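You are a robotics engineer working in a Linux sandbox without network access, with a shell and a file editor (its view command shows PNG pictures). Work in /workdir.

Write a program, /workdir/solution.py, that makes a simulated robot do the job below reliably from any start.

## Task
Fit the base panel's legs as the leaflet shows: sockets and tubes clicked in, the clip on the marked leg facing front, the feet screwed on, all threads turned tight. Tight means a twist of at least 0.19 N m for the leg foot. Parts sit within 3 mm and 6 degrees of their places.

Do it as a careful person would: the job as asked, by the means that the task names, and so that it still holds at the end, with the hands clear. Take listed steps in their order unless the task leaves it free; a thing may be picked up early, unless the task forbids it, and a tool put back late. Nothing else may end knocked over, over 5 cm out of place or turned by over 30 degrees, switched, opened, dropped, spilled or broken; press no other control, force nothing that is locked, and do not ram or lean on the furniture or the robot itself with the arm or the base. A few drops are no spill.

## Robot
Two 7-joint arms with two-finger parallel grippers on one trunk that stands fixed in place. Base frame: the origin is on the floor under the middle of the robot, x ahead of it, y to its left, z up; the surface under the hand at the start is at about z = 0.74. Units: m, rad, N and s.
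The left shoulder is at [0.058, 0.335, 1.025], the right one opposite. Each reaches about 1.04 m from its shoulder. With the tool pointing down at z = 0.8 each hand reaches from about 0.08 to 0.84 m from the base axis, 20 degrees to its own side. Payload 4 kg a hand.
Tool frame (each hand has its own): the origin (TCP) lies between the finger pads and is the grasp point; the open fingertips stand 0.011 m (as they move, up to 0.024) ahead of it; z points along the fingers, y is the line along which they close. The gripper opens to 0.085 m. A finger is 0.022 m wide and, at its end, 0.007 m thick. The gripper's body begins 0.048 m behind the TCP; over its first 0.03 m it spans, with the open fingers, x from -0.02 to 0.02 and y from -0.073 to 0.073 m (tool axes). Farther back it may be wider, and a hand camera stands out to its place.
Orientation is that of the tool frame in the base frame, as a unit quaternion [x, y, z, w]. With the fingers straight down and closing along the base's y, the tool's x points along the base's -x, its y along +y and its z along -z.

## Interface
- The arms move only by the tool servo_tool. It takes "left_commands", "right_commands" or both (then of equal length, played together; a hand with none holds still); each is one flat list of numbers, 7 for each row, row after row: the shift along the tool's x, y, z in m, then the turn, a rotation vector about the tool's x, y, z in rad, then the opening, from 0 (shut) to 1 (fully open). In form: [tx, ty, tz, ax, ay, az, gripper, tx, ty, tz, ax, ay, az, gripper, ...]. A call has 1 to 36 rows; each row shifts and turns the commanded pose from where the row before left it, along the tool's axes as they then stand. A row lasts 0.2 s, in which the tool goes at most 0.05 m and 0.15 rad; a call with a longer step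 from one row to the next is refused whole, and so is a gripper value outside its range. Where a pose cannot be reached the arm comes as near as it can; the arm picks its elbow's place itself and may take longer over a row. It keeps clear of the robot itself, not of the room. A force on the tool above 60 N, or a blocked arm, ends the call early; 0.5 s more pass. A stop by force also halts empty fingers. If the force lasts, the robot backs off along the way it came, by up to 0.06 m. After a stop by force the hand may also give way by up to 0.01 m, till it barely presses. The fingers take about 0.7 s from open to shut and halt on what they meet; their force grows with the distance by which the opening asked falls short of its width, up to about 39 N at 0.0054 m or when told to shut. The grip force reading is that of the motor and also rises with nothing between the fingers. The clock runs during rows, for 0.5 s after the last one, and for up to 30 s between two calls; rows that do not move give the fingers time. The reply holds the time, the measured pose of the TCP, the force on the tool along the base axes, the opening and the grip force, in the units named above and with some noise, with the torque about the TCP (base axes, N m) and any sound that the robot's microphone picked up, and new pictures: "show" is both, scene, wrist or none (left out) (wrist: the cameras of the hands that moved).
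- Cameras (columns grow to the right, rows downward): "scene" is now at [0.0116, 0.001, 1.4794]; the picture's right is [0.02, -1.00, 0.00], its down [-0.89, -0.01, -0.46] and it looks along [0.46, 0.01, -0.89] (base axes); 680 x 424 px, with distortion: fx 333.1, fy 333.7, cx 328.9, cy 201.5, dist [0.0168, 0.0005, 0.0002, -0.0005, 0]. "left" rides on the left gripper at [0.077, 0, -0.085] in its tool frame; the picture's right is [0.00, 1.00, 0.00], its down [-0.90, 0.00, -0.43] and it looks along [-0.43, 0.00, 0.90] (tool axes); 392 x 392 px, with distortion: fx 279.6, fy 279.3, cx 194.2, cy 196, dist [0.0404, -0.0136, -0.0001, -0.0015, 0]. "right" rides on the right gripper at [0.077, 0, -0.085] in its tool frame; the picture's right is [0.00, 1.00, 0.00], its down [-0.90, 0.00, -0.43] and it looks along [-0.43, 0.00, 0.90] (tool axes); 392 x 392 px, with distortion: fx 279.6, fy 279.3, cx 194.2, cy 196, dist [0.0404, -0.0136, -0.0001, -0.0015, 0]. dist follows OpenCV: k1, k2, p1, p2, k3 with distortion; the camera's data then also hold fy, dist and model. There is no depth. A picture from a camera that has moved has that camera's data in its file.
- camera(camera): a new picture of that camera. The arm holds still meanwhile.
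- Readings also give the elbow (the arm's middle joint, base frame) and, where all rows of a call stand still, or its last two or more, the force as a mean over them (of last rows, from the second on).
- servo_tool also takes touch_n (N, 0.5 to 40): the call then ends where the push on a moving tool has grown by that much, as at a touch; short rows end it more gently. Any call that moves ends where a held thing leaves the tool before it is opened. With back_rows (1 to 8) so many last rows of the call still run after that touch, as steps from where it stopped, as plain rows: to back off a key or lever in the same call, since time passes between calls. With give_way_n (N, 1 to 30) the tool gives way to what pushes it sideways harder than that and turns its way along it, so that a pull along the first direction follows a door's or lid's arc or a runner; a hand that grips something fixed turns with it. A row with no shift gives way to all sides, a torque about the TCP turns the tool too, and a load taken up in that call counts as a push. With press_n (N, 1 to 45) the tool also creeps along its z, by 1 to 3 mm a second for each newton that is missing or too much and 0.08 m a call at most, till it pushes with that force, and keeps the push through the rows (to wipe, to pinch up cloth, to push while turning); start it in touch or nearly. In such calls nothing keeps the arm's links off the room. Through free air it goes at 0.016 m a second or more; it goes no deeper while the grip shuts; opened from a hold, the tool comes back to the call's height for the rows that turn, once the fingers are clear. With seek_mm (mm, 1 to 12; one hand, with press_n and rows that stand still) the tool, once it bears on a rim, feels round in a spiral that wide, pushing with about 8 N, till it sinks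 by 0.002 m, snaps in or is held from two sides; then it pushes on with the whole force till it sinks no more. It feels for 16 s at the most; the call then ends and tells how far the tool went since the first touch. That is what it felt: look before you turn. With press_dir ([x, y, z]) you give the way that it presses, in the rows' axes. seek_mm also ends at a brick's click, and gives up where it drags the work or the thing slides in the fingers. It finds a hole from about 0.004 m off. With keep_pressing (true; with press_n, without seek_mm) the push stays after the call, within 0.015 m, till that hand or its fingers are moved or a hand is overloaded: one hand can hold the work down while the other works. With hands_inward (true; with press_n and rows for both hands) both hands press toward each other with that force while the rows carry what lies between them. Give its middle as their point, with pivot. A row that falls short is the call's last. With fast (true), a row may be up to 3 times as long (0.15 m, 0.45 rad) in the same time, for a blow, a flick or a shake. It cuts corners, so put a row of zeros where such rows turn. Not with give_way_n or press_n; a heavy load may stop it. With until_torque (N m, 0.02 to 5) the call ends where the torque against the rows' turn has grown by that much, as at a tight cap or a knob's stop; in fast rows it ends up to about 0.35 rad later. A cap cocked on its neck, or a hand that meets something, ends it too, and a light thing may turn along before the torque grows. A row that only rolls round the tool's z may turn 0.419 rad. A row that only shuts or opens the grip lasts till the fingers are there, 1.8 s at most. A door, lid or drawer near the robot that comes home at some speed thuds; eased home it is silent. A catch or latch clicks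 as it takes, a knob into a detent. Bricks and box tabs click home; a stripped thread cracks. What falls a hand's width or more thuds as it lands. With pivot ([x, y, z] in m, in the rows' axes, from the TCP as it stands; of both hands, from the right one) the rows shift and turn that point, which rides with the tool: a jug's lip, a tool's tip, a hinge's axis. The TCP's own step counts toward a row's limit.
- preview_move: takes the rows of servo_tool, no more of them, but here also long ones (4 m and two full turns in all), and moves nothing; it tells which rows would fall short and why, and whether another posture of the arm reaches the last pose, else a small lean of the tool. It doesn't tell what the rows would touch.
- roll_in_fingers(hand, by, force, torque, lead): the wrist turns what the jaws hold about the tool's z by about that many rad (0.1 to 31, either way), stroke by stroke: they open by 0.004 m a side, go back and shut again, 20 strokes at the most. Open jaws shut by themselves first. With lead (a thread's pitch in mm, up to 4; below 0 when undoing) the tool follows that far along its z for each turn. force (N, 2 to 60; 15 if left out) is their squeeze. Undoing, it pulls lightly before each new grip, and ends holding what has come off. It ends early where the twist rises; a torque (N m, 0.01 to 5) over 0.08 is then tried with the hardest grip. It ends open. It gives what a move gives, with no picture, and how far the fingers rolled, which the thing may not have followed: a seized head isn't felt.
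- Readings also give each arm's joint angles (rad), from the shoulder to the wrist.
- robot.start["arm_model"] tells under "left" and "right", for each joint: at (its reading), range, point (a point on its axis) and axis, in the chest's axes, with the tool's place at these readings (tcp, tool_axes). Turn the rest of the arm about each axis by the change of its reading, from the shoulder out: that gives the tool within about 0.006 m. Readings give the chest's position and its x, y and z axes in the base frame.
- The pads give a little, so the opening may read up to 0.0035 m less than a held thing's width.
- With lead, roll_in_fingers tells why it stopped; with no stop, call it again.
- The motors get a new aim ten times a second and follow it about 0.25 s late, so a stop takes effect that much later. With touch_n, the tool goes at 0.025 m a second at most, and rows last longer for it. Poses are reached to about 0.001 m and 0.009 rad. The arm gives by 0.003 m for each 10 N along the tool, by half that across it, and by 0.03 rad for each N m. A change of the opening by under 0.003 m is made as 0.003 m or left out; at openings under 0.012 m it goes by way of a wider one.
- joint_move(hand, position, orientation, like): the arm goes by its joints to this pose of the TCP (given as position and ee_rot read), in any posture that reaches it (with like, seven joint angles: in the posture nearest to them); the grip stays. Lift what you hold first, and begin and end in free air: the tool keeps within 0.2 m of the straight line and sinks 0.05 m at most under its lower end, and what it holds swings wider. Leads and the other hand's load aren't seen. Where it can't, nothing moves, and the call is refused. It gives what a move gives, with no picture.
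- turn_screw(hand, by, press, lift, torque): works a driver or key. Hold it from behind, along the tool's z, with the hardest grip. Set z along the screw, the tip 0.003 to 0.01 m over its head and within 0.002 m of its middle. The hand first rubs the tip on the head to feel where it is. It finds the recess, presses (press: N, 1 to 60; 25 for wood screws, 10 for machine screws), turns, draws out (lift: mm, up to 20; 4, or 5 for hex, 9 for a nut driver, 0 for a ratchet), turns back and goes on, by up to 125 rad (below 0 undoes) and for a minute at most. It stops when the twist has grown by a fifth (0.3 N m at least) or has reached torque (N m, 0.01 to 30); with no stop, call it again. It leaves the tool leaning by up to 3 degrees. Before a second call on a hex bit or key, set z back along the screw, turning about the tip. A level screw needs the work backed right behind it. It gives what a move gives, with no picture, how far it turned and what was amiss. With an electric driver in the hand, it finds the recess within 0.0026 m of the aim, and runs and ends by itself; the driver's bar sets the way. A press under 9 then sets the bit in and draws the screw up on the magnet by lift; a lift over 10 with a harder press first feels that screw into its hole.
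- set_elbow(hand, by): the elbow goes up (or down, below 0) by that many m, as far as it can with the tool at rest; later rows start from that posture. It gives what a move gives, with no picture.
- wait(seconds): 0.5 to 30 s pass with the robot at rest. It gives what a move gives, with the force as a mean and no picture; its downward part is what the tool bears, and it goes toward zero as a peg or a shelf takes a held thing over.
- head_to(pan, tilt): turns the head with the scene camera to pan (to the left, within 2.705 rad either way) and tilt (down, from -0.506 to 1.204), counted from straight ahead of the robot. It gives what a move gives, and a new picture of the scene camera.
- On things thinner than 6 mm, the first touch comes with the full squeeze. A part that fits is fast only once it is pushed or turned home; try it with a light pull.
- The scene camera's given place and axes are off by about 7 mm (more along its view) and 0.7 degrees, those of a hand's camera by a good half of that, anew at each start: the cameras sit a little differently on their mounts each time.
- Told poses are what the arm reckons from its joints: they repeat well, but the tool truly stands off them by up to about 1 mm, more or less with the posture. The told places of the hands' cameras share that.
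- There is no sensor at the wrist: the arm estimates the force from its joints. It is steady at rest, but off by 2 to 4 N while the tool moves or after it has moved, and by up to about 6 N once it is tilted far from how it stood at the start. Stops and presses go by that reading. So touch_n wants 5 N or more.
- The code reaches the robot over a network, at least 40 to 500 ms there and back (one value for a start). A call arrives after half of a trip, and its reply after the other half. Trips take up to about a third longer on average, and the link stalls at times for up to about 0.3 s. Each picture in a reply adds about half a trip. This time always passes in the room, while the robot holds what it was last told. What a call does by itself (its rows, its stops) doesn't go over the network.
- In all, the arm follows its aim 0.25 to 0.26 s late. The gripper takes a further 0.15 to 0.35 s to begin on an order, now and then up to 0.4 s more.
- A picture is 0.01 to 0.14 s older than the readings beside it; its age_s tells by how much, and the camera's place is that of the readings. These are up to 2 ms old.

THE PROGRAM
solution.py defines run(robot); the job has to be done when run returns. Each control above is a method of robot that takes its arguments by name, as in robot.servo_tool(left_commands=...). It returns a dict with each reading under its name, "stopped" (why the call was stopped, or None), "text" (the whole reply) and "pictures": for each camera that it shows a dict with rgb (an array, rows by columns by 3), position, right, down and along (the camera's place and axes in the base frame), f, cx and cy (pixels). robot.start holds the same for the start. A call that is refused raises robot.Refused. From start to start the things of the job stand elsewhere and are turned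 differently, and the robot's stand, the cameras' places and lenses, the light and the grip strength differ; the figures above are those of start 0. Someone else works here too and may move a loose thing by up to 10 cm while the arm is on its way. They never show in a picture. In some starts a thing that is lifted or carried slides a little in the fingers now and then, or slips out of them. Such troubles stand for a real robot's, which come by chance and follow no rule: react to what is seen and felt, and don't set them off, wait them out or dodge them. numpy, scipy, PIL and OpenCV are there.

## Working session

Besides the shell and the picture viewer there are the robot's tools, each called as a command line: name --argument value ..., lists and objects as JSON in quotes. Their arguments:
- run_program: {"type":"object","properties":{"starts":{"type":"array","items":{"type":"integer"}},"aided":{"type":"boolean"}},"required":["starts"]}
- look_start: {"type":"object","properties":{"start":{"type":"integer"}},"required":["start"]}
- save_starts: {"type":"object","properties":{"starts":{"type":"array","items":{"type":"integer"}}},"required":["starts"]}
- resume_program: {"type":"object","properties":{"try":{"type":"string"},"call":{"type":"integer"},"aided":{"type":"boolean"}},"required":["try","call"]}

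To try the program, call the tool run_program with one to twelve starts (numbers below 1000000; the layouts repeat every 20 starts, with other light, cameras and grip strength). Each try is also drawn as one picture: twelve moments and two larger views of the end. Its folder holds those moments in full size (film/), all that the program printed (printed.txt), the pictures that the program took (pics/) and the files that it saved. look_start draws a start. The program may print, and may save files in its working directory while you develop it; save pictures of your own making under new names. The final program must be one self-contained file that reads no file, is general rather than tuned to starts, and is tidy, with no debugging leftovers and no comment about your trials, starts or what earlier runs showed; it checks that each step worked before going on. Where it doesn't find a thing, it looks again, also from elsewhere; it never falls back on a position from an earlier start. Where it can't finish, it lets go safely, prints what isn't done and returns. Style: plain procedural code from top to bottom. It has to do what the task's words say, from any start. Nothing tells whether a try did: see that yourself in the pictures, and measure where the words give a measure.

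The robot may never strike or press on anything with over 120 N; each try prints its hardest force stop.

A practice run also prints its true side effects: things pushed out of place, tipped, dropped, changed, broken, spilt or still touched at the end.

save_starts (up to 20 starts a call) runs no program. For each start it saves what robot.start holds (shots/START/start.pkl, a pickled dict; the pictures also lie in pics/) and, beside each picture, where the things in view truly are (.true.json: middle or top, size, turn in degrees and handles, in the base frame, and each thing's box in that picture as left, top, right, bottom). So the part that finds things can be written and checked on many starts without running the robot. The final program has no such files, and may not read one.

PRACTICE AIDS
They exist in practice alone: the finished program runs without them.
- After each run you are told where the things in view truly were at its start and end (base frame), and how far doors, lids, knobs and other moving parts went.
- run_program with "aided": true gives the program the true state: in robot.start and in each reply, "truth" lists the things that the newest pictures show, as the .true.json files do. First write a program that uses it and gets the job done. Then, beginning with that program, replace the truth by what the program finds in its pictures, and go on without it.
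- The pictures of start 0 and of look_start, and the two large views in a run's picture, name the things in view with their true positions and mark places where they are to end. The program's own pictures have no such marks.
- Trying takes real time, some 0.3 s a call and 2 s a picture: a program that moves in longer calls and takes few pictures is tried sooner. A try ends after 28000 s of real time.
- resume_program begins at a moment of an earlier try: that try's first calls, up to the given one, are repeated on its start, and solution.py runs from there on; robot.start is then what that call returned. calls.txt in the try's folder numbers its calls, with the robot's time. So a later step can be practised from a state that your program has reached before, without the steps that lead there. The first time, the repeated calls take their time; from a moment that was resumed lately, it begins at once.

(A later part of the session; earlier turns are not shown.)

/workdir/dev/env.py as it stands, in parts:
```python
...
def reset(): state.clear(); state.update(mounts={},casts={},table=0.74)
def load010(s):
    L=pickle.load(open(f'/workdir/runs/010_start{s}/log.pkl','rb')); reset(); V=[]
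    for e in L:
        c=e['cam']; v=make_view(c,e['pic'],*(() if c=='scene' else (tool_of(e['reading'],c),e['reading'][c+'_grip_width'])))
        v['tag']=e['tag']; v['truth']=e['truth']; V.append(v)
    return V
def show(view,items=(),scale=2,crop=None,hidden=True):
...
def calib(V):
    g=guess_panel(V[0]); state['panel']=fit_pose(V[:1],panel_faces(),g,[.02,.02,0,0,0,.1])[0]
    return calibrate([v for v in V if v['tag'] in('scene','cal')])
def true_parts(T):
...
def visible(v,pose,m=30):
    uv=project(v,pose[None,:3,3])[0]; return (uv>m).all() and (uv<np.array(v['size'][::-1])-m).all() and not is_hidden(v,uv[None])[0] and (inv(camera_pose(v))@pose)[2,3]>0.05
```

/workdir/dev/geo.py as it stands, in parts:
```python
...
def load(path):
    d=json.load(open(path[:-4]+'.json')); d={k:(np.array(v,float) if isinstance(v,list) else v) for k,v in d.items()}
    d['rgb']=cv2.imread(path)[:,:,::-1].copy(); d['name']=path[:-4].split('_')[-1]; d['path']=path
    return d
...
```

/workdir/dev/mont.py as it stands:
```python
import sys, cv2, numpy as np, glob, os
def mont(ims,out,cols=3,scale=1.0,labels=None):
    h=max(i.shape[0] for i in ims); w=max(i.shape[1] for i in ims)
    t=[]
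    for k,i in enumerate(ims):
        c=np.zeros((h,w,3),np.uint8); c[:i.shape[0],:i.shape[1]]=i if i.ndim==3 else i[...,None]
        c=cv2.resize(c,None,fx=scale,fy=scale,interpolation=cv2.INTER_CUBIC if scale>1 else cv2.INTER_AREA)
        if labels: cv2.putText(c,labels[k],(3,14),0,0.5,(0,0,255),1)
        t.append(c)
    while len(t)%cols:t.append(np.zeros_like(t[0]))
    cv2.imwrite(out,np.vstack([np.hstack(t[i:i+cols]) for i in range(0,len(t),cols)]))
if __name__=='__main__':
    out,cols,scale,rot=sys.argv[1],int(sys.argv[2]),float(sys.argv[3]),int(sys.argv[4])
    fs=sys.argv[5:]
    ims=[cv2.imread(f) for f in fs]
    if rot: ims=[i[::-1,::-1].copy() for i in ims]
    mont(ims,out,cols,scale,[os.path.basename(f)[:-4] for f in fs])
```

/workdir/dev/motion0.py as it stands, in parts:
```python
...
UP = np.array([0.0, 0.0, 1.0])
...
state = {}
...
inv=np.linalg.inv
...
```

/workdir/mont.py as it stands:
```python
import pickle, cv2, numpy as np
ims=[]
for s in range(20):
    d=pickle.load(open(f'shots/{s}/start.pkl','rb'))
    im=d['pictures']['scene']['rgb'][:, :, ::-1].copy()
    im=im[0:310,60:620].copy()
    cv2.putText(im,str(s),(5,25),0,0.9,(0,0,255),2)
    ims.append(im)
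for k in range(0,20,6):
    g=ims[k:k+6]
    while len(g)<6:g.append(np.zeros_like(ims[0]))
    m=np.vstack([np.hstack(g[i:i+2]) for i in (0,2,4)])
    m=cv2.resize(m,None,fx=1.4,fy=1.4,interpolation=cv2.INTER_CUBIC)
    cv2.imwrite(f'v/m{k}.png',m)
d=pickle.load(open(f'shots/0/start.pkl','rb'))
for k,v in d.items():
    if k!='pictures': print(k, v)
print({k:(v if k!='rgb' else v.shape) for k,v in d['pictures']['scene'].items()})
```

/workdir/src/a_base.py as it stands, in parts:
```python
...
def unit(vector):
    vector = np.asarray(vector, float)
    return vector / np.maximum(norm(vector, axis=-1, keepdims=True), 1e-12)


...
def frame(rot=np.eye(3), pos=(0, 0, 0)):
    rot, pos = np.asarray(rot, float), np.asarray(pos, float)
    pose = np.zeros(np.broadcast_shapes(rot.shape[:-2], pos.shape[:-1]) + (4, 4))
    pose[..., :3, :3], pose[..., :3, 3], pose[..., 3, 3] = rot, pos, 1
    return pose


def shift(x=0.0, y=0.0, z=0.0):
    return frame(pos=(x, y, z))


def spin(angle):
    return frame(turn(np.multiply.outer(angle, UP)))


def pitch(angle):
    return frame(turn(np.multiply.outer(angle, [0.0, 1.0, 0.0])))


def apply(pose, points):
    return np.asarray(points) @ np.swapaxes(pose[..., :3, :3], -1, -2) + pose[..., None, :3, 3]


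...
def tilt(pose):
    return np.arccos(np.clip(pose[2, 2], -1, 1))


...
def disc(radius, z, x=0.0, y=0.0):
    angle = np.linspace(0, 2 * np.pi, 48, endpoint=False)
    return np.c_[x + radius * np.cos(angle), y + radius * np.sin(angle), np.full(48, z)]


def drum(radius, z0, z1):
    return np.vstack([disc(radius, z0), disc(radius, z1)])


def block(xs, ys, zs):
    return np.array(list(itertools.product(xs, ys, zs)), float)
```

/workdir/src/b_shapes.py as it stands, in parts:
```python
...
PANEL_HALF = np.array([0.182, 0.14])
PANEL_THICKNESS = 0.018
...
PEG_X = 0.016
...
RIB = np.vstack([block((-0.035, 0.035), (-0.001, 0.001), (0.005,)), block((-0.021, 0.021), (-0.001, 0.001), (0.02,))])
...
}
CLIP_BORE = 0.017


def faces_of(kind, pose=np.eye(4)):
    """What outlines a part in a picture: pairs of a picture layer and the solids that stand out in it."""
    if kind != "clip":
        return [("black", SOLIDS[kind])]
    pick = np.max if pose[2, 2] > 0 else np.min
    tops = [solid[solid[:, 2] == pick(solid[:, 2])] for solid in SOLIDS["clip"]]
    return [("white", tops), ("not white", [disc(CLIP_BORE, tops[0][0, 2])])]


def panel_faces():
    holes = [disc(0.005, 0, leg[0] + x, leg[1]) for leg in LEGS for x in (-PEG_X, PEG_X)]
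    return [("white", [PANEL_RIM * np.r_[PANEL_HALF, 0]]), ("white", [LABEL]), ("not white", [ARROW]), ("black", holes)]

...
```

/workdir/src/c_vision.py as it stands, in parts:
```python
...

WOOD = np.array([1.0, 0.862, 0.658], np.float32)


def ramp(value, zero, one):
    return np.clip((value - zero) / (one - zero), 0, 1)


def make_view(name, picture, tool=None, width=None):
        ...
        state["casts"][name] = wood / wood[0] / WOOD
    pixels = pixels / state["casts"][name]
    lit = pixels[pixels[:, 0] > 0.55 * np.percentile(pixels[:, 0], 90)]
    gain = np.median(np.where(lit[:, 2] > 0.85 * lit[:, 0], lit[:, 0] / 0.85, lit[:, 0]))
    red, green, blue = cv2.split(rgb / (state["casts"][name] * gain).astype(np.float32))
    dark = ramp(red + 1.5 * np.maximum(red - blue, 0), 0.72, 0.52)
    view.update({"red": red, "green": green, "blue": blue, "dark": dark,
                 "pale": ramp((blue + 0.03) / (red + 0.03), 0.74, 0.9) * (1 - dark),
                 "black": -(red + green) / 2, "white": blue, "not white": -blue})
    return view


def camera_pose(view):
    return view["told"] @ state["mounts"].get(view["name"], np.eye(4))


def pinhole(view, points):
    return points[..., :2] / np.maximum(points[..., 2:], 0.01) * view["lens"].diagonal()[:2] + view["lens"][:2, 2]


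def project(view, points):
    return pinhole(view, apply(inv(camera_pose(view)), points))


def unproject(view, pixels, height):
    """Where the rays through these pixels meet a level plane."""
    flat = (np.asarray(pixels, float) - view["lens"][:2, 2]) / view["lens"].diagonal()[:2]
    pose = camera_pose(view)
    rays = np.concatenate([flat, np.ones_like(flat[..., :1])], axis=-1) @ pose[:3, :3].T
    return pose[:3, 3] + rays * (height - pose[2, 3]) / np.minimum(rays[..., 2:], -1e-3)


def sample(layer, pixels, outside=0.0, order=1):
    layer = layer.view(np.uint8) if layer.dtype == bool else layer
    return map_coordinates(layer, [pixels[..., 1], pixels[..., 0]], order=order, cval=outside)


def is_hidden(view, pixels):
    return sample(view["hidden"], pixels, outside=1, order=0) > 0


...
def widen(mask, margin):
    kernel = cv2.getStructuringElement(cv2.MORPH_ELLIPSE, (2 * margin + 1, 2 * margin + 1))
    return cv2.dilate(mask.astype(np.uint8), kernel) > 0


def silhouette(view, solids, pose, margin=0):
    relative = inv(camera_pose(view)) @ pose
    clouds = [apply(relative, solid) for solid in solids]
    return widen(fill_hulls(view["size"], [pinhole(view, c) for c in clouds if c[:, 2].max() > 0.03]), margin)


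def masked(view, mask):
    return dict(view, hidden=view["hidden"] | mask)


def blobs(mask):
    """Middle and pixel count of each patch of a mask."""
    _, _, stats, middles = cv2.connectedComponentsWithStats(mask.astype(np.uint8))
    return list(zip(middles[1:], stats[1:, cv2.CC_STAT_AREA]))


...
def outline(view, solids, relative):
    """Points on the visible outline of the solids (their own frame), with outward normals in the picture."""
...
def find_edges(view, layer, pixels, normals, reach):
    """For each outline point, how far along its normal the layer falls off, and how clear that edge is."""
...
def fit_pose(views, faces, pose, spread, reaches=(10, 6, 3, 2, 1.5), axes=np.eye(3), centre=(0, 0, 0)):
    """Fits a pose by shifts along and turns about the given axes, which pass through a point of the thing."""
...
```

View /workdir/v/a.png

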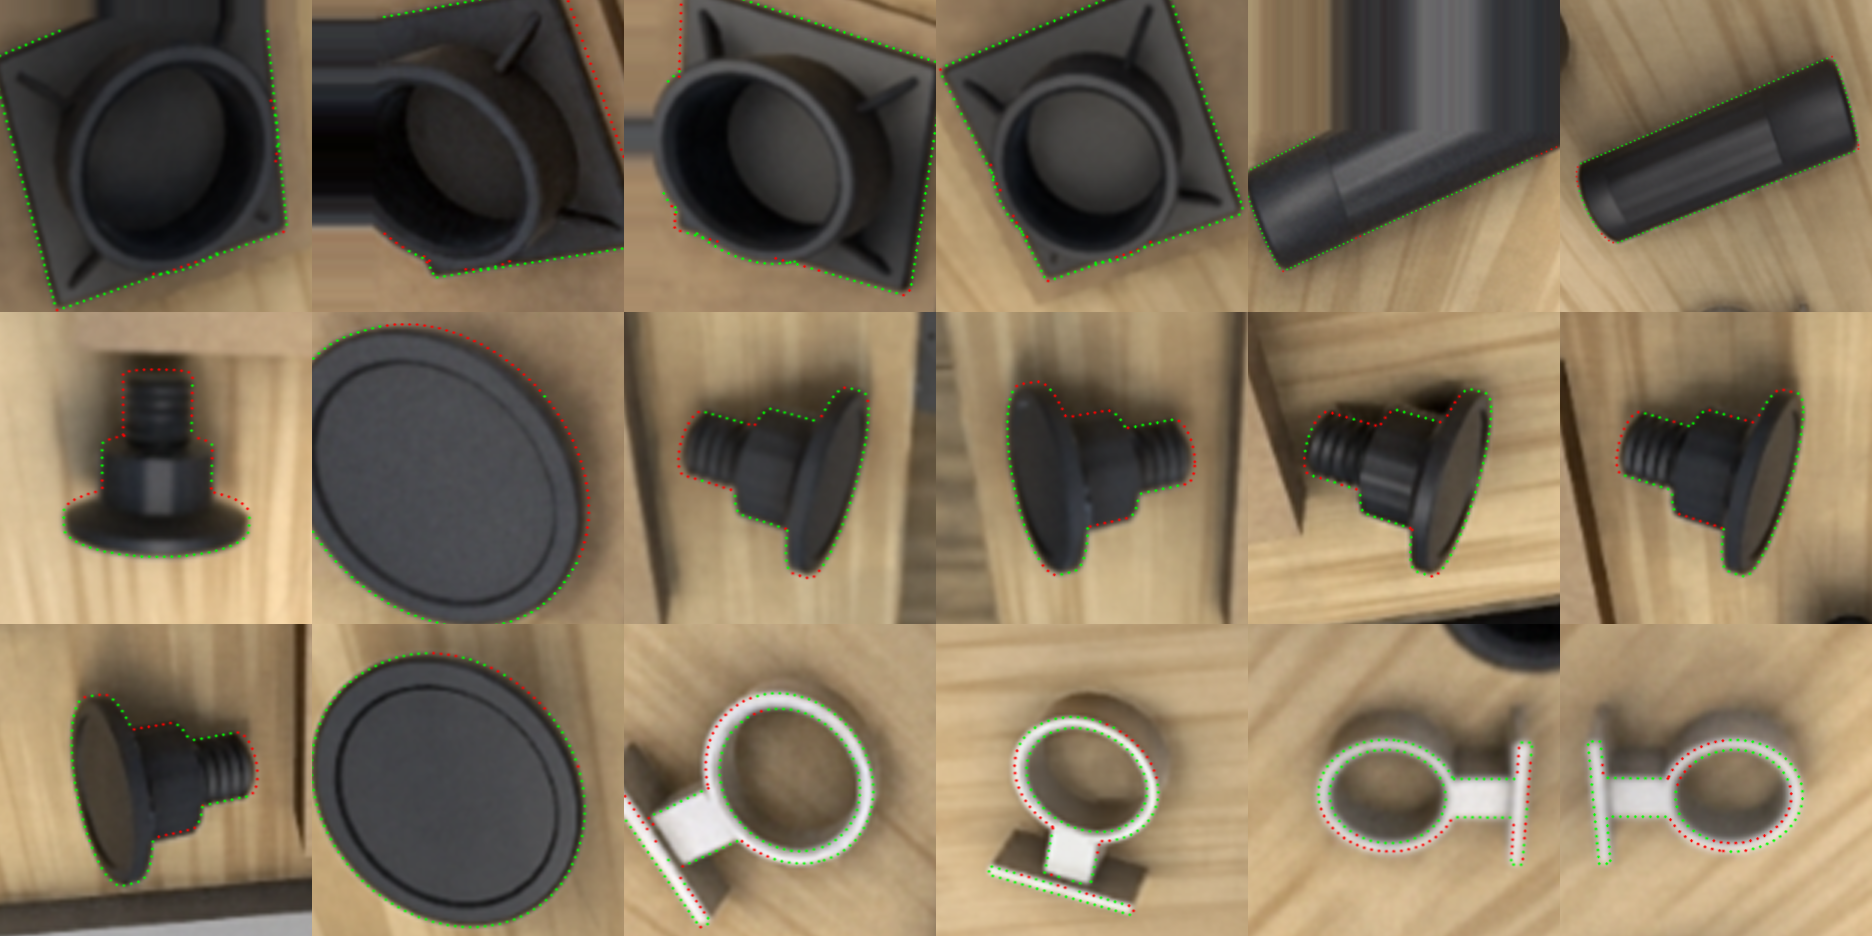

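```bash
cd /workdir; cat > dev/t_dim3.py <<'E'
from env import *
reset()
ALL=pickle.load(open('/tmp/all.pkl','rb'))
def stack(*rz): return np.vstack([disc(r,z) for r,z in rz])
def rib(a,b): return np.vstack([block((-a,a),(-.001,.001),(.005,)),block((-.021,.021),(-.001,.001),(b,))])
M={'socket':(np.array([28,5,21,28,35,18.]),lambda q:[('black',[block((-q[0],q[0]),(-q[0],q[0]),(0,q[1])),drum(q[2],.005,q[3]),apply(spin(np.pi/4),rib(q[4],q[5])),apply(spin(-np.pi/4),rib(q[4],q[5]))])]),
'tube':(np.array([16,16.4,16,0,100,15.5,15.5]),lambda q:[('black',[stack((q[5],q[3]),(q[0],.001),(q[0],.027)),drum(q[1],.027,.09),stack((q[2],.09),(q[2],.099),(q[6],q[4]))])]),
'foot':(np.array([10,0.5,16.5,22,29,44,48,41,8.5,28.5]),lambda q:[('black',[stack((q[8],q[1]),(q[0],.003),(q[0],.022)),drum(q[2],q[3],.042),stack((.017,q[7]),(q[4],q[5]),(q[4],.047),(q[9],q[6]))])]),
'clip':(np.array([20.3,17,18,7,18,37,40.5,22,22]),lambda q:[('white',[disc(q[0],q[2]),block((-q[3],q[3]),(-.037,-.019),(q[4],)),block((-q[7],q[7]),(-q[6],-q[5]),(q[8],))]),('not white',[disc(q[1],q[2])])])}
def sdist(v,solids,rel,pts):
    d=[]
    for s in solids:
        c=pinhole(v,apply(rel,s)); h=cv2.convexHull(c.astype(np.float32),returnPoints=False).ravel(); a=c[h]; n=unit(np.roll(a,-1,0)-a)@((0,-1),(1,0))
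        d.append(((pts[:,None]-a)*n).sum(-1).max(1))
    return np.min(d,0)
for kind,(q0,fn) in M.items():
    q0=q0*1e-3; q=q0.copy(); items=[list(a) for a in ALL if a[0]==kind]
    for it in range(4):
        H=np.eye(len(q))/0.001**2; g=(q0-q)/0.001**2; rs=[]
        for item in items:
            _,ti,pose,vs=item; F=fn(q)
            lie=kind=='foot' and ti>30
            pose=item[2]=fit_pose(vs,F,pose,[.003,.003,.002 if lie else 0.0002,.05*lie,.05*lie,.1],(2,1.5))[0]
            for v in vs:
                rel=inv(camera_pose(v))@pose
                if rel[2,3]>0.33: continue
                J=[];G=[];W=[]
                for k,(layer,sol) in enumerate(F):
                    p,n=outline(v,sol,rel)
                    if len(p)<10: continue
                    uv=pinhole(v,apply(rel,p)); gap,c=find_edges(v,layer,uv,n,2); e=uv+gap[:,None]*n
                    d0=sdist(v,sol,rel,e)
                    J.append(np.c_[np.array([(d0-sdist(v,fn(q+1e-4*a)[k][1],rel,e))/1e-4 for a in np.eye(len(q))]).T,n]); G.append(d0); W.append(c/(1+(d0/.7)**2)**2)
                if not J: continue
                J,G,W=np.vstack(J),np.concatenate(G),np.concatenate(W)/1.0**2
                A=(J.T*W)@J; b=(J.T*W)@G; m=len(q); A[m:,m:]+=np.eye(2)/.5**2
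                S=A[:m,m:]@inv(A[m:,m:]); H+=A[:m,:m]-S@A[m:,:m]; g+=b[:m]-S@b[m:]; rs.append(np.sqrt((W*G*G).sum()/W.sum()))
        q=q+np.linalg.solve(H,g)
    print(kind,(q*1e3).round(2),'sd',(np.sqrt(np.diag(inv(H)))*1e3).round(2),np.median(rs).round(2),len(rs))
E
python3 dev/t_dim3.py
```

```text
socket [28.01  3.43 21.03 26.51 33.56 16.86] sd [0.04 0.17 0.09 0.18 0.6  0.65] 0.23 28
tube [16.15 15.96 16.25  0.03 99.82 14.88 14.99] sd [0.03 0.02 0.03 0.16 0.23 0.35 0.43] 0.26 47
foot [10.32  0.56 17.49 22.15 29.04 43.78 48.01 40.89  9.13 28.48] sd [0.11 0.3  0.11 0.21 0.04 0.15 0.16 0.96 0.33 0.14] 0.23 27
clip [20.62 17.   17.95  6.97 18.08 36.17 39.84 21.95 22.07] sd [0.04 0.05 0.19 0.08 0.21 0.11 0.09 0.17 0.25] 0.26 15
```

```bash
cd /workdir; python3 - <<'E'
s=open('src/b_shapes.py').read()
a=s.index('RIB ='); b=s.index('CLIP_BORE')
s=s[:a]+'''RIB = np.vstack([block((-0.0335, 0.0335), (-0.001, 0.001), (0.004,)), block((-0.021, 0.021), (-0.001, 0.001), (0.017,))])
PEGS = [lathe((0.0047, -0.01), (0.0047, 0)) + (x, 0, 0) for x in (-PEG_X, PEG_X)]

# Each part as convex solids.
SOLIDS = {
    "socket": [block((-0.028, 0.028), (-0.028, 0.028), (0, 0.0038)), lathe((0.021, 0.004), (0.021, 0.027)),
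               apply(spin(np.pi / 4), RIB), apply(spin(-np.pi / 4), RIB)] + PEGS,
    "tube": [lathe((0.015, 0), (0.0161, 0.001), (0.0161, 0.099), (0.015, 0.1))],
    "clip": [lathe((0.0206, 0), (0.0206, 0.018)), block((-0.007, 0.007), (-0.037, -0.019), (0, 0.018)),
             block((-0.022, 0.022), (-0.0399, -0.0362), (0, 0.022))],
    "foot": [lathe((0.009, 0.0005), (0.0103, 0.003), (0.0103, 0.022)), lathe((0.0175, 0.022), (0.0175, 0.042)),
             lathe((0.017, 0.041), (0.029, 0.0438), (0.029, 0.047), (0.0285, 0.048))],
}
'''+s[b:]
open('src/b_shapes.py','w').write(s)
s=open('src/a_base.py').read()
s=s.replace('''def drum(radius, z0, z1):
    return np.vstack([disc(radius, z0), disc(radius, z1)])''','''def lathe(*profile):
    return np.vstack([disc(radius, z) for radius, z in profile])''')
open('src/a_base.py','w').write(s)
E
cat > dev/t_board.py <<'E'
from env import *
ims=[]
for s in (3,5,7,8):
    V=load010(s); calib(V)
    g=np.stack(np.meshgrid(np.arange(1.1,0.1,-0.003),np.arange(0.75,-0.75,-0.003),[0.765],indexing='ij'),-1)[:,:,0]
    v=V[0]; uv=project(v,g)
    r,gr,b=[sample(v[k],uv) for k in('red','green','blue')]
    ims.append(np.clip(np.dstack([b,gr,r])*190,0,255).astype(np.uint8))
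    ims.append(np.clip((0.89-cv2.GaussianBlur(gr,(0,0),1)/(cv2.GaussianBlur(r,(0,0),1)+.01))*3000,0,255).astype(np.uint8))
mont(ims,'/workdir/v/a.png',4)
E
python3 dev/t_board.py
```

```text
(no output)
```

View /workdir/v/a.png

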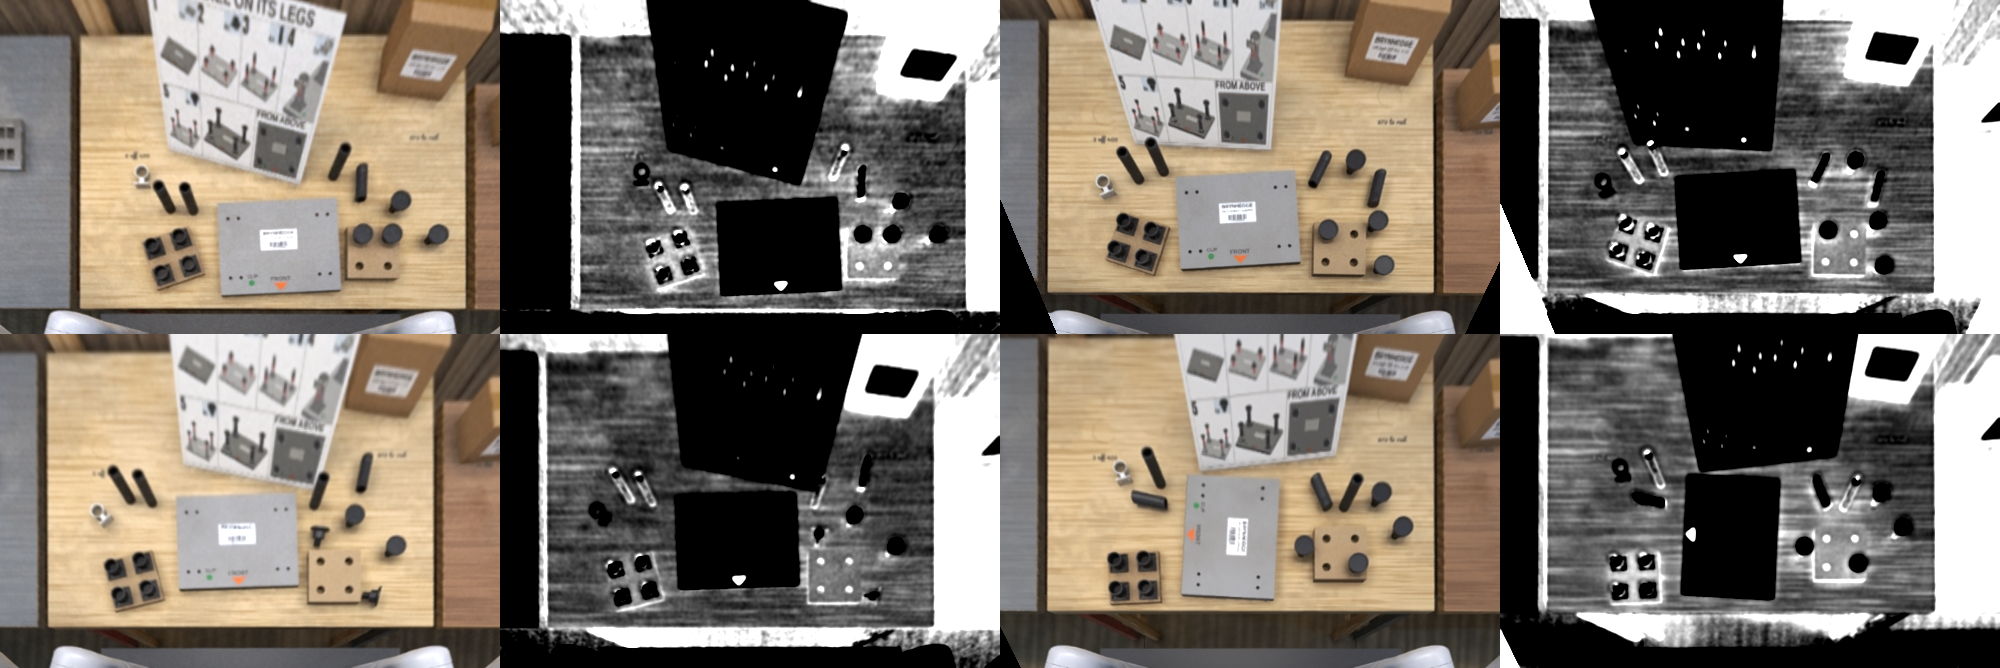

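```bash
cd /workdir; python3 - <<'E'
s=open('src/c_vision.py').read()
s=s.replace('''"black": -(red + green) / 2, "white": blue, "not white": -blue})''','''"black": -(red + green) / 2, "white": blue, "not white": -blue, "brown": 2.6 * red - 4 * green})''')
s=s.replace('''def blobs(mask):''','''def top_view(view, height, cell, layers):
    """The view as its camera would see it if it looked straight down, with cells of this size at that height."""
    eye = camera_pose(view)[:3, 3]
    focal = (eye[2] - height) / cell
    lens = np.array([[focal, 0, (eye[0] - WORK_AREA[0, 0]) / cell], [0, focal, (WORK_AREA[1, 1] - eye[1]) / cell], [0, 0, 1]])
    size = tuple(((WORK_AREA[1] - WORK_AREA[0]) / cell).astype(int)[::-1])
    top = dict(name=None, lens=lens, told=frame(np.diag([1.0, -1.0, -1.0]), eye), size=size)
    pixels = project(view, unproject(top, np.dstack(np.indices(size)[::-1]), height))
    top.update({layer: sample(view[layer], pixels) for layer in layers}, hidden=is_hidden(view, pixels))
    return top


def blobs(mask):''')
s=s.replace("WOOD = np.array([1.0, 0.862, 0.658], np.float32)\n","WOOD = np.array([1.0, 0.862, 0.658], np.float32)\nWORK_AREA = np.array([[0.08, -0.76], [1.0, 0.76]])\n")
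open('src/c_vision.py','w').write(s)
s=open('src/b_shapes.py').read()
s=s.replace("CLIP_BORE = 0.017\n",'''CLIP_BORE = 0.017
MIDDLE = {"socket": (0, 0, 0.011), "tube": (0, 0, 0.05), "clip": (0, -0.008, 0.01), "foot": (0, 0, 0.03)}
COUNT = {"socket": 4, "tube": 4, "clip": 1, "foot": 4}

# The ways a black part comes to rest: its roll and pitch, and the headings that look different (degrees).
RESTS = {
    "socket": [(0, 0, range(0, 90, 15)), (180, 0, range(0, 90, 15)), (105, 0, range(0, 360, 20)), (22, 0, range(0, 360, 20))],
    "tube": [(0, 0, [0]), (0, 90, range(0, 180, 12))],
    "foot": [(0, 0, [0]), (0, 180, [0]), (0, 67, range(0, 360, 20))],
}

BOARD_HALF = 0.078
BOARD_HOLES = block((-0.0425, 0.0425), (-0.0425, 0.0425), (0,))
LEAFLET_FACE = np.array([[x, y, z] for x, z in ((-0.0965, 0), (0, 0.265)) for y in (-0.21, 0.21)])
''')
open('src/b_shapes.py','w').write(s)
E
cat > src/e_find.py <<'E'
# ---------------------------------------------------------------- boards, leaflet and carton

def box_solid(box):
    return block(*np.outer(box["half"], (-1, 1)))


def panel_box():
    return dict(pose=state["panel"] @ shift(z=-PANEL_THICKNESS / 2), half=np.r_[PANEL_HALF, PANEL_THICKNESS / 2])


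def find_leaflet(view):
    """The leaflet's front face as a thick slab, or None."""
    def rim(margin):
        side = [[0, y * (0.21 + margin), z] for y in (-1, 1) for z in np.linspace(0.02, 0.2, 7)]
        return np.array(side + [[0, y, -margin] for y in np.linspace(-0.19, 0.19, 13)])

    lean = shift(x=LEAFLET_FACE[0, 0]) @ pitch(np.arctan2(-LEAFLET_FACE[0, 0], LEAFLET_FACE[2, 2]))
    pale = view["pale"] * ~silhouette(view, [box_solid(panel_box())], panel_box()["pose"], 2)
    places = block(np.arange(0.5, 1.0, 0.012), np.arange(-0.45, 0.45, 0.012), (state["table"],))
    best = (0.35, None)
    for angle in np.radians(np.arange(-40, 41, 4)):
        inner, outer = (sample(pale, project(view, places[:, None] + apply(spin(angle) @ lean, rim(margin))))
                        for margin in (-0.01, 0.015))
        score = (inner - outer).mean(axis=1)
        if score.max() > best[0]:
            best = (score.max(), shift(*places[score.argmax()]) @ spin(angle))
    if best[1] is None:
        return None
    pose = fit_pose([view], [("white", [LEAFLET_FACE])], best[1], [0.01, 0.01, 0, 0, 0, 0.05], (6, 4, 2))[0]
    return dict(pose=pose @ lean @ shift(0.06, 0, 0.141), half=np.array([0.06, 0.21, 0.141]))


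def find_cartons(view):
    """Large brown things at the back of the table, as boxes."""
    cell = 0.005
    top = top_view(view, state["table"], cell, ("red", "green"))
    places = unproject(top, np.dstack(np.indices(top["size"])[::-1]), state["table"])
    brown = (top["green"] < 0.8 * top["red"]) & (places[..., 0] > 0.65) & (np.abs(places[..., 1]) < 0.58)
    brown = cv2.morphologyEx(brown.astype(np.uint8), cv2.MORPH_OPEN, np.ones((6, 6)))
    count, labels = cv2.connectedComponents(brown)
    boxes = []
    for patch in (places[labels == label] for label in range(1, count)):
        if len(patch) * cell ** 2 > 0.004:
            low, high = patch.min(axis=0) - (0.005, 0.03, 0), patch.max(axis=0) + (0.1, 0.03, 0.2)
            boxes.append(dict(pose=shift(*(low + high) / 2), half=(high - low) / 2))
    return boxes


def find_boards(views):
    """The two square boards that the sockets and feet come on: browner than the table, with four dark places."""
    cell, height = 0.003, state["table"] + 0.02
    tops = [top_view(view, height, cell, ("brown", "dark", "pale")) for view in views]
    valid = [~(top["hidden"] | widen(top["dark"] + top["pale"] > 0.3, 1)) for top in tops]
    dark = np.max([top["dark"] * ~top["hidden"] for top in tops], axis=0)
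    along = np.linspace(-0.065, 0.065, 10)
    angles = np.radians(np.arange(0, 90, 4))

    def at(image, offset):
        return np.roll(image, (round(offset[1] / cell), -round(offset[0] / cell)), axis=(0, 1))

    brown = sum(np.where(ok, top["brown"] - np.median(top["brown"][ok]), 0) for top, ok in zip(tops, valid))
    brown = np.where(sum(valid) > 0, brown / np.maximum(sum(valid), 1), np.nan).astype(np.float32)
    scores = []
    for angle in angles:
        sides = []
        for quarter in spin(angle + np.arange(4) * np.pi / 2):
            inner, outer = (apply(quarter, block((BOARD_HALF + margin,), along, (0,))) for margin in (-0.006, 0.009))
            sides.append(sum(np.nan_to_num(np.clip(at(brown, a) - at(brown, b), -0.2, 0.2), nan=0.03)
                             for a, b in zip(inner, outer)) / len(along) / 0.2)
        holes = np.mean([at(cv2.dilate(dark, np.ones((5, 5))), hole) for hole in apply(spin(angle), BOARD_HOLES)], axis=0)
        scores.append(np.mean(sides, axis=0) + 0.5 * np.min(sides, axis=0) + 0.5 * holes)
    scores, boards = np.array(scores), []
    places = unproject(tops[0], np.dstack(np.indices(tops[0]["size"])[::-1]), height)
    scores[:, (places[..., 0] > 0.8) | (np.abs(places[..., 1]) > 0.6)] = 0
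    while len(boards) < 2 and scores.max() > 0.6:
        angle, row, column = np.unravel_index(scores.argmax(), scores.shape)
        place = places[row, column]
        scores[:, norm(places - place, axis=-1) < 2 * BOARD_HALF] = 0
        half = np.array([BOARD_HALF, BOARD_HALF, 0.0125])
        boards.append(dict(pose=shift(*place[:2], state["table"] + half[2]) @ spin(angles[angle]), half=half))
    return boards


def refit_boards(views):
    """Lays the boards' outlines on their edges; the board under the sockets is the thinner one."""
    clear = [masked(view, widen(view["dark"] > 0.5, 1) & parts_mask(view, known_parts(), 4)) for view in views]
    for board in state["boards"]:
        if any(part["kind"] == "socket" and covers(board, middle_of(part)) for part in state["loose"]):
            board["half"][2], board["pose"][2, 3] = 0.006, state["table"] + 0.006
        pose, share, count = fit_pose(clear, [("brown", [box_solid(board)])], board["pose"],
                                      [0.005, 0.005, 0, 0, 0, 0.05], (5, 3, 2))
        if share > 0.4 and count > 60:
            board["pose"] = pose


def covers(box, point):
    return (np.abs(apply(inv(box["pose"]), [point])[0, :2]) < box["half"][:2]).all()


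# ---------------------------------------------------------------- loose parts

def middle_of(part):
    return apply(part["pose"], [MIDDLE[part["kind"]]])[0]


def known_parts():
    return state["loose"] + fitted_parts()


def parts_mask(view, parts, margin):
    mask = np.zeros(view["size"], bool)
    for part in parts:
        mask |= silhouette(view, SOLIDS[part["kind"]], part["pose"])
    return widen(mask, margin)


def supports(point):
    """The heights on which a part at this place may rest; a board's holes go down to the table."""
    if covers(panel_box(), point):
        return [state["panel"][2, 3]]
    return [state["table"]] + [state["table"] + 2 * b["half"][2] for b in state["boards"] if covers(b, point)]


def settle(kind, rot, point, support):
    """A part turned like this, with its middle over the point and its lowest corner on the support."""
    pose = frame(rot, point - rot @ MIDDLE[kind])
    return shift(z=support - apply(pose, np.vstack(SOLIDS[kind]))[:, 2].min()) @ pose


def black_guesses(view, kinds):
    """For each dark patch that nothing known explains, the resting parts whose silhouettes match it best."""
    cell, height, half = 0.0025, state["table"] + 0.025, 48
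    top = top_view(masked(view, parts_mask(view, known_parts(), 2)), height, cell, ("dark",))
    for box in state["furniture"]:
        top["hidden"] |= silhouette(top, [box_solid(box)], box["pose"])
    valid = np.pad(~top["hidden"], half).astype(np.float32)
    dark = np.pad(top["dark"], half).astype(np.float32) * valid
    depth = cv2.distanceTransform((dark > 0.5).astype(np.uint8), cv2.DIST_L2, 5) * cell
    depth[widen(depth > 0.045, 18)] = 0
    guesses = []
    while depth.max() > 0.011:
        row, column = np.unravel_index(depth.argmax(), depth.shape)
        cv2.circle(depth, (int(column), int(row)), 14, 0, -1)
        window = np.s_[row - half:row + half + 1, column - half:column + half + 1]
        seed = unproject(top, np.array([column, row]) - half, height)
        patch = dict(top, size=(2 * half - 27,) * 2, lens=top["lens"].copy())
        patch["lens"][:2, 2] -= (column - 2 * half + 14, row - 2 * half + 14)
        found = []
        for kind, support in itertools.product(kinds, supports(seed)):
            for roll, lean, headings in RESTS[kind]:
                options = []
                for rot in Rotation.from_euler("xyz", [(roll, lean, h) for h in headings], degrees=True).as_matrix():
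                    pose = settle(kind, rot, seed, support)
                    middle = project(patch, [middle_of(dict(kind=kind, pose=pose))])[0]
                    scale = (top["told"][2, 3] - pose[2, 3] - (rot @ MIDDLE[kind])[2]) / top["lens"][0, 0]
                    pose = shift(*(half - 14 - middle) * (scale, -scale)) @ pose
                    inside = silhouette(patch, SOLIDS[kind], pose)
                    means = []
                    for mask in (inside, widen(inside, 3) & ~inside):
                        total, seen = (cv2.matchTemplate(image[window], mask.astype(np.float32), cv2.TM_CCORR) / mask.sum()
                                       for image in (dark, valid))
                        means.append((total + 0.4 * (1 - seen) ** 2) / (seen + (1 - seen) ** 2))
                    _, score, _, best = cv2.minMaxLoc(means[0] - means[1])
                    options.append((score, kind, shift(*(np.array(best) - 14) * (scale, -scale)) @ pose))
                found.append(max(options, key=lambda option: option[0]))
        found.sort(key=lambda option: -option[0])
        guesses += [dict(kind=kind, pose=pose) for score, kind, pose in found[:4] if score > max(0.5, found[0][0] - 0.15)]
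    return guesses


def clip_guesses(view):
    """Places where a bright ring with a neck and a plate shows."""
    cell, guesses = 0.0015, []
    for support in (state["table"], state["panel"][2, 3]):
        top = top_view(masked(view, parts_mask(view, known_parts(), 0)), support + 0.019, cell, ("white",))
        for box in state["furniture"]:
            top["hidden"] |= silhouette(top, [box_solid(box)], box["pose"])
        image = np.where(top["hidden"], 0.6, np.maximum(top["white"], 0.5)).astype(np.float32)
        patch = dict(name=None, size=(65, 65), told=frame(np.diag([1.0, -1.0, -1.0]), (0, 0, 10)),
                     lens=np.array([[10 / cell, 0, 32], [0, 10 / cell, 32], [0, 0, 1]]))
        options = []
        for turned in spin(np.radians(np.arange(0, 360, 15))):
            whole, bore = (silhouette(patch, solids, turned) for _, solids in faces_of("clip"))
            bright, near = whole & ~bore, widen(whole, 4)
            kernel = bright / bright.sum() - (near & ~bright) / (near & ~bright).sum()
            _, score, _, best = cv2.minMaxLoc(cv2.filter2D(image, -1, kernel.astype(np.float32)))
            options.append((score, shift(*unproject(top, np.array(best), support + 0.019) - 0.019 * UP) @ turned))
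        options.sort(key=lambda option: -option[0])
        guesses += [dict(kind="clip", pose=pose) for score, pose in options[:3] if score > 0.06]
    return guesses


def sees(view, part):
    points = apply(part["pose"], np.vstack(SOLIDS[part["kind"]]))
    return is_hidden(view, project(view, points)).mean() < 0.4 and apply(inv(camera_pose(view)), points)[:, 2].min() > 0.05


def refit(part, views, others):
    """The part with its pose fitted to those views that see it, and how well it fits there; None if none does."""
    kind = part["kind"]
    views = [masked(view, parts_mask(view, others, 1)) for view in views if sees(view, part)]
    views = [view for view in views if sees(view, part)] or views
    if not views:
        return None
    free = len(views) > 1 and kind != "clip"
    spread = [0.005, 0.005] + ([0.002, 0.04, 0.04] if free else [0.0003, 0.003, 0.003]) + [0.15]
    pose, share, count = fit_pose(views, faces_of(kind, part["pose"]), part["pose"], spread, (8, 5, 3, 2, 1.5), centre=MIDDLE[kind])
    if kind != "clip":
        insides = [(silhouette(view, SOLIDS[kind], pose) & ~view["hidden"], view["dark"]) for view in views]
        share *= ramp(sum(dark[inside].sum() for inside, dark in insides) / max(sum(i.sum() for i, _ in insides), 1), 0.4, 0.8)
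    return dict(part, pose=pose, merit=share * ramp(count, 5, 25), views=len(views))


def update_parts(views):
    """Brings the list of loose parts up to date with these views: moved ones leave it, unexplained ones join it."""
    for part in list(state["loose"]):
        others = [other for other in known_parts() if other is not part]
        seen = refit(part, views, others)
        if seen is not None:
            part.update(seen)
    state["loose"] = [part for part in state["loose"] if part["merit"] > 0.5]
    for view in views:
        missing = [kind for kind in COUNT if sum(part["kind"] == kind for part in known_parts()) < COUNT[kind]]
        guesses = black_guesses(view, [kind for kind in missing if kind != "clip"]) if set(missing) - {"clip"} else []
        guesses += clip_guesses(view) if "clip" in missing else []
        guesses = [refit(guess, views, known_parts()) for guess in guesses]
        for guess in sorted(filter(None, guesses), key=lambda guess: -guess["merit"]):
            room = sum(part["kind"] == guess["kind"] for part in known_parts()) < COUNT[guess["kind"]]
            if room and all(norm((middle_of(guess) - middle_of(part))[:2]) > 0.028 for part in known_parts()):
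                guess = refit(guess, views, known_parts())
                if guess is not None and guess["merit"] > 0.55:
                    state["loose"].append(guess)


def fitted_parts():
    return []


E
cat > dev/t_find.py <<'E'
from env import *
ims=[]
mode=sys.argv[1]
for s in map(int,sys.argv[2:]):
    V=load010(s); calib(V); T=V[0]['truth']; P=true_parts(T); t0=time.time()
    state.update(loose=[],boards=[])
    lf=find_leaflet(V[0]); state['furniture']=([lf] if lf else [])+find_cartons(V[0])
    vs=[v for v in V if v['tag'] in (('scene',) if mode=='s' else ('scene','survey'))]
    state['boards']=find_boards(vs); t1=time.time()
    update_parts(vs); refit_boards(vs); t2=time.time()
    o=[]
    for p in P:
        c=[q for q in state['loose'] if q['kind']==p['kind']]
        ref=lambda q: apply(q['pose'],[(0,0,.024) if q['kind']=='foot' else MIDDLE[q['kind']]])[0]
        if not c: o.append(p['kind']+' MISSING'); continue
        q=min(c,key=lambda q:norm(ref(q)-ref(p))); e=norm(ref(q)-ref(p))*1e3; dt=abs(np.degrees(tilt(q['pose']))-p['tilt'])
        o.append(f"{p['kind'][0]}{e:.1f}/{q['merit']:.2f}"+(f' TILT{dt:.0f}' if dt>5 else '')+(' BAD' if e>5 else ''))
    b=[f"{min(norm(x['pose'][:3,3]-t['centre']) for x in state['boards'])*1e3:.1f}" for t in T if 'board' in t['name']]
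    print(s,f'{t1-t0:.1f}s {t2-t1:.1f}s',len(state['loose']),*o,'boards',len(state['boards']),*b)
    im=show(V[0],[(faces_of(q['kind']),q['pose']) for q in state['loose']]+[([('brown',[box_solid(b)])],b['pose']) for b in state['boards']+state['furniture']],1.5)
    ims.append(im[40:500,120:900])
mont(ims[:6],'/workdir/v/a.png',2)
E
python3 dev/t_find.py s 0 1 2 3 4 5 6 7 8 9;python3 dev/t_find.py w 0 1 2 3 4 5 6 7 8 9
```

```text
0 0.9s 14.9s 13 c2.4/0.76 s3.0/0.87 t48.0/0.93 TILT90 BAD f3.5/0.87 s2.2/1.00 t1.5/1.00 f2.0/0.97 s2.6/0.93 t0.7/1.00 f1.9/0.89 s2.2/0.98 t1.3/0.82 f3.5/0.92 boards 2 0.8
1 0.8s 15.7s 13 c24.3/0.90 BAD s2.1/0.89 t49.0/0.94 TILT90 BAD f1.1/0.91 s2.3/0.94 t1.1/0.87 f1.2/1.00 s2.4/0.91 t0.8/1.00 f0.3/0.97 s2.4/0.93 t0.5/0.97 f0.4/0.95 boards 2 1.2
2 0.8s 15.9s 13 c26.4/1.00 BAD s2.2/0.86 t47.5/0.95 TILT90 BAD f24.5/0.93 BAD s2.0/0.91 t0.3/0.91 f1.3/0.87 s2.2/0.98 t0.3/0.67 f3.5/0.92 s2.0/0.93 t0.9/0.91 f1.1/0.97 boards 2 1.2
3 0.8s 16.4s 13 c25.4/0.74 BAD s1.2/0.84 TILT22 t1.0/0.60 f1.0/0.94 s1.6/0.79 TILT22 t48.2/0.69 TILT90 BAD f1.1/0.85 s1.2/0.85 TILT22 t1.7/0.63 f32.3/0.89 TILT67 BAD s1.8/0.76 TILT22 t0.9/0.83 f33.4/0.94 TILT67 BAD boards 2 90.4
4 0.7s 19.9s 13 c4.4/0.68 s2.0/1.00 t0.9/0.97 f0.5/0.81 s1.9/0.98 t0.8/0.98 f1.1/0.80 s9.6/0.87 TILT180 BAD t2.9/0.82 f2.3/0.93 s2.1/0.95 t0.7/1.00 f4.1/0.84 boards 2 5.7
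5 0.8s 15.6s 13 c25.5/0.98 BAD s2.6/0.94 t48.6/1.00 TILT90 BAD f0.9/0.92 s2.4/0.96 t1.1/1.00 f0.7/0.95 s3.6/0.92 t48.8/1.00 TILT90 BAD f3.2/0.93 s2.6/0.96 t0.9/1.00 f1.2/0.92 boards 2 15.8
6 0.7s 15.0s 11 c2.7/0.78 s2.0/0.73 TILT22 t2.8/0.63 f1.1/0.94 s1.5/0.66 TILT22 t1.6/0.63 f1.0/0.91 s86.4/0.73 TILT22 BAD t1.1/0.69 f241.1/0.84 BAD s85.8/0.66 TILT22 BAD t1.3/0.81 f1.0/0.84 boards 2 2.0
7 0.7s 13.8s 10 c2.6/0.68 s2.6/0.73 TILT22 t48.5/0.60 TILT90 BAD f1.4/0.77 s2.6/0.73 TILT22 t175.0/0.71 TILT90 BAD f148.7/0.77 TILT67 BAD s86.5/0.73 TILT22 BAD t50.6/0.72 TILT90 BAD f111.7/0.73 TILT67 BAD s86.5/0.73 TILT22 BAD t1.3/0.71 f0.7/0.73 boards 2 17.7
8 0.7s 13.1s 13 c1.5/0.80 s2.6/0.91 t50.4/0.97 TILT90 BAD f1.6/0.76 s2.3/0.93 t1.0/0.94 f3.8/0.91 s3.3/0.86 t0.8/0.69 f1.5/0.97 s2.6/0.98 t48.3/0.97 TILT90 BAD f1.2/0.94 boards 2 1.3
9 0.7s 15.2s 13 c22.1/0.89 BAD s2.7/0.88 t1.4/0.85 f2.6/1.00 s2.3/0.99 t1.7/0.80 f2.6/0.94 s2.6/0.88 t1.1/1.00 f3.2/0.91 s2.8/0.91 t2.1/0.81 f3.3/0.96 boards 2 1.4
0 1.0s 14.1s 13 c1.2/0.97 s2.2/0.88 t4.9/0.88 f5.3/0.82 BAD s1.7/0.98 t2.2/1.00 f1.3/0.89 s1.1/0.94 t0.7/1.00 f2.1/0.98 s1.2/0.98 t1.1/0.80 f1.0/0.97 boards 2 7.1
1 0.8s 16.4s 13 c1.3/0.98 s1.6/0.92 t2.1/0.97 f1.0/0.98 s1.2/0.98 t7.6/0.87 TILT8 BAD f1.1/0.94 s0.7/0.93 t0.7/0.96 f0.5/0.94 s1.1/0.97 t1.5/0.98 f1.6/0.91 boards 2 13.4
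2 0.8s 14.9s 13 c1.6/0.99 s1.0/0.89 t0.6/0.75 f2.6/0.89 s2.8/0.96 t0.6/0.99 f0.7/0.87 s0.4/0.92 t0.3/0.72 f0.6/0.92 s0.7/0.96 t0.7/0.98 f1.0/0.99 boards 2 4.2
3 0.8s 16.1s 13 c1.4/0.93 s8.3/0.74 TILT20 BAD t1.6/0.98 f1.2/0.92 s6.6/0.86 TILT14 BAD t1.3/0.95 f0.4/0.97 s6.0/0.68 TILT19 BAD t3.0/0.88 f0.5/0.87 s3.7/0.78 TILT15 t0.6/1.00 f0.5/0.90 boards 2 86.6
4 0.8s 20.1s 13 c1.4/0.94 s0.9/0.92 t0.9/1.00 f1.2/0.88 s1.8/0.98 t1.4/1.00 f3.2/0.83 s17.4/0.89 TILT180 BAD t1.5/0.78 f1.8/0.98 s0.9/0.98 t0.7/1.00 f0.6/0.92 boards 2 675.8
5 0.8s 14.7s 13 c0.6/0.99 s0.8/0.94 t2.9/0.97 f0.4/0.85 s0.8/0.97 t1.2/1.00 f0.8/0.97 s1.3/0.94 t0.6/0.84 f0.3/0.99 s0.9/0.97 t1.4/1.00 f1.8/1.00 boards 2 7.2
6 0.7s 17.4s 13 c0.9/0.96 s6.4/0.77 TILT14 BAD t5.6/0.91 BAD f2.3/0.88 s6.9/0.82 TILT14 BAD t6.6/0.93 BAD f1.3/0.89 s2.5/0.77 TILT15 t1.4/0.96 f1.0/1.00 s1.4/0.98 t1.3/1.00 f0.7/0.93 boards 2 3.4
7 0.8s 14.0s 13 c1.5/0.91 s0.9/0.68 TILT15 t0.5/0.83 f2.8/0.93 s1.1/0.71 TILT21 t2.4/0.72 f1.7/0.92 s4.6/0.74 TILT13 t2.3/1.00 f0.8/0.97 s5.6/0.83 TILT16 BAD t1.3/0.71 f0.7/0.97 boards 2 5.0
8 0.8s 12.5s 13 c0.5/0.96 s1.7/0.94 t0.9/1.00 f1.7/0.86 s1.3/1.00 t0.6/0.98 f1.7/0.94 s1.1/0.93 t0.2/0.84 f2.0/0.90 s1.1/0.98 t0.8/0.99 f2.4/0.98 boards 2 7.2
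9 0.7s 14.0s 13 c0.9/0.97 s1.3/0.94 t1.2/1.00 f0.7/0.89 s1.6/0.99 t3.0/0.88 f0.6/0.92 s1.1/0.94 t1.0/1.00 f0.5/0.95 s1.4/0.98 t2.1/0.97 f0.9/0.91 boards 2 1.1
```

```bash
cd /workdir; python3 -m cProfile -s tottime dev/t_find.py s 0 2>&1 | head -22; cat > dev/t_bias.py <<'E'
from env import *
for s in range(10):
    V=load010(s); calib(V); P=true_parts(V[0]['truth']); o=[]
    for cam in ('scene','left','right'):
        row=[]
        for gam in (1,1.5,2.2):
            G=[]
            for v in V:
                if v['name']!=cam: continue
                for p in P:
                    if not(p['kind']=='tube' and p['tilt']==90 or p['kind']=='socket' or p['kind']=='foot' and p['tilt']==0) or not visible(v,p['pose'],45): continue
                    w=masked(v,parts_mask(v,[q for q in P if q is not p],2)); w['black']=-np.abs(v['black'])**gam
                    q,sh,n=fit_pose([w],faces_of(p['kind']),p['pose'],[.003,.003,0,0,0,.1],(5,3,2))
                    rel=inv(camera_pose(w))@q; pt,nn=outline(w,SOLIDS[p['kind']],rel)
                    if len(pt)<20 or norm(nn.mean(0))>0.2: continue
                    g,c=find_edges(w,'black',pinhole(w,apply(rel,pt)),nn,2); G+=list(g[c>.5])
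            row.append(np.median(G))
        o.append(np.round(row,2))
    print(s,*o)
E
python3 dev/t_bias.py
```

```text
0 0.8s 14.1s 13 c2.4/0.76 s3.0/0.87 t48.0/0.93 TILT90 BAD f3.5/0.87 s2.2/1.00 t1.5/1.00 f2.0/0.97 s2.6/0.93 t0.7/1.00 f1.9/0.89 s2.2/0.98 t1.3/0.82 f3.5/0.92 boards 2 0.8
         3264947 function calls (3247113 primitive calls) in 16.395 seconds

   Ordered by: internal time

   ncalls  tottime  percall  cumtime  percall filename:lineno(function)
    20496   10.154    0.000   10.154    0.000 {matchTemplate}
       48    1.169    0.024    1.169    0.024 {filter2D}
    33770    0.341    0.000    0.350    0.000 <string>:206(pinhole)
    47789    0.297    0.000    0.370    0.000 <string>:57(apply)
     4332    0.280    0.000    0.280    0.000 {built-in method scipy.ndimage._nd_image.geometric_transform}
        1    0.239    0.239   12.046   12.046 <string>:558(black_guesses)
      920    0.175    0.000    0.245    0.000 _type_check_impl.py:373(nan_to_num)
    58088    0.173    0.000    0.173    0.000 {method 'reduce' of 'numpy.ufunc' objects}
    10777    0.136    0.000    0.136    0.000 {dilate}
    27797    0.130    0.000    0.130    0.000 {convexHull}
      918    0.115    0.000    0.308    0.000 <string>:303(find_edges)
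7128/4530    0.103    0.000    0.122    0.000 numeric.py:1219(roll)
       93    0.103    0.001    1.351    0.015 <string>:317(fit_outlines)
      918    0.102    0.000    0.396    0.000 <string>:273(outline)
      111    0.094    0.001    0.101    0.001 <string>:214(unproject)
    40172    0.092    0.000    0.233    0.000 <string>:38(frame)
0 [-0.05  0.06  0.18] [0.03 0.13 0.25] [0.06 0.18 0.32]
1 [-0.09  0.04  0.18] [0.06 0.15 0.28] [-0.08  0.06  0.25]
2 [0.   0.08 0.21] [-0.08  0.07  0.27] [0.12 0.22 0.33]
3 [-0.08  0.05  0.21] [0.16 0.24 0.35] [-0.03  0.12  0.28]
4 [-0.11  0.05  0.2 ] [0.06 0.16 0.28] [-0.09  0.07  0.24]
5 [-0.06  0.07  0.22] [0.05 0.18 0.35] [0.04 0.15 0.27]
6 [-0.08  0.04  0.19] [0.19 0.27 0.38] [0.08 0.17 0.29]
7 [-0.12  0.02  0.17] [-0.01  0.13  0.32] [0.12 0.21 0.35]
8 [-0.08  0.05  0.2 ] [0.09 0.21 0.36] [-0.02  0.08  0.2 ]
9 [-0.09  0.04  0.18] [-0.02  0.09  0.24] [0.12 0.21 0.3 ]
```

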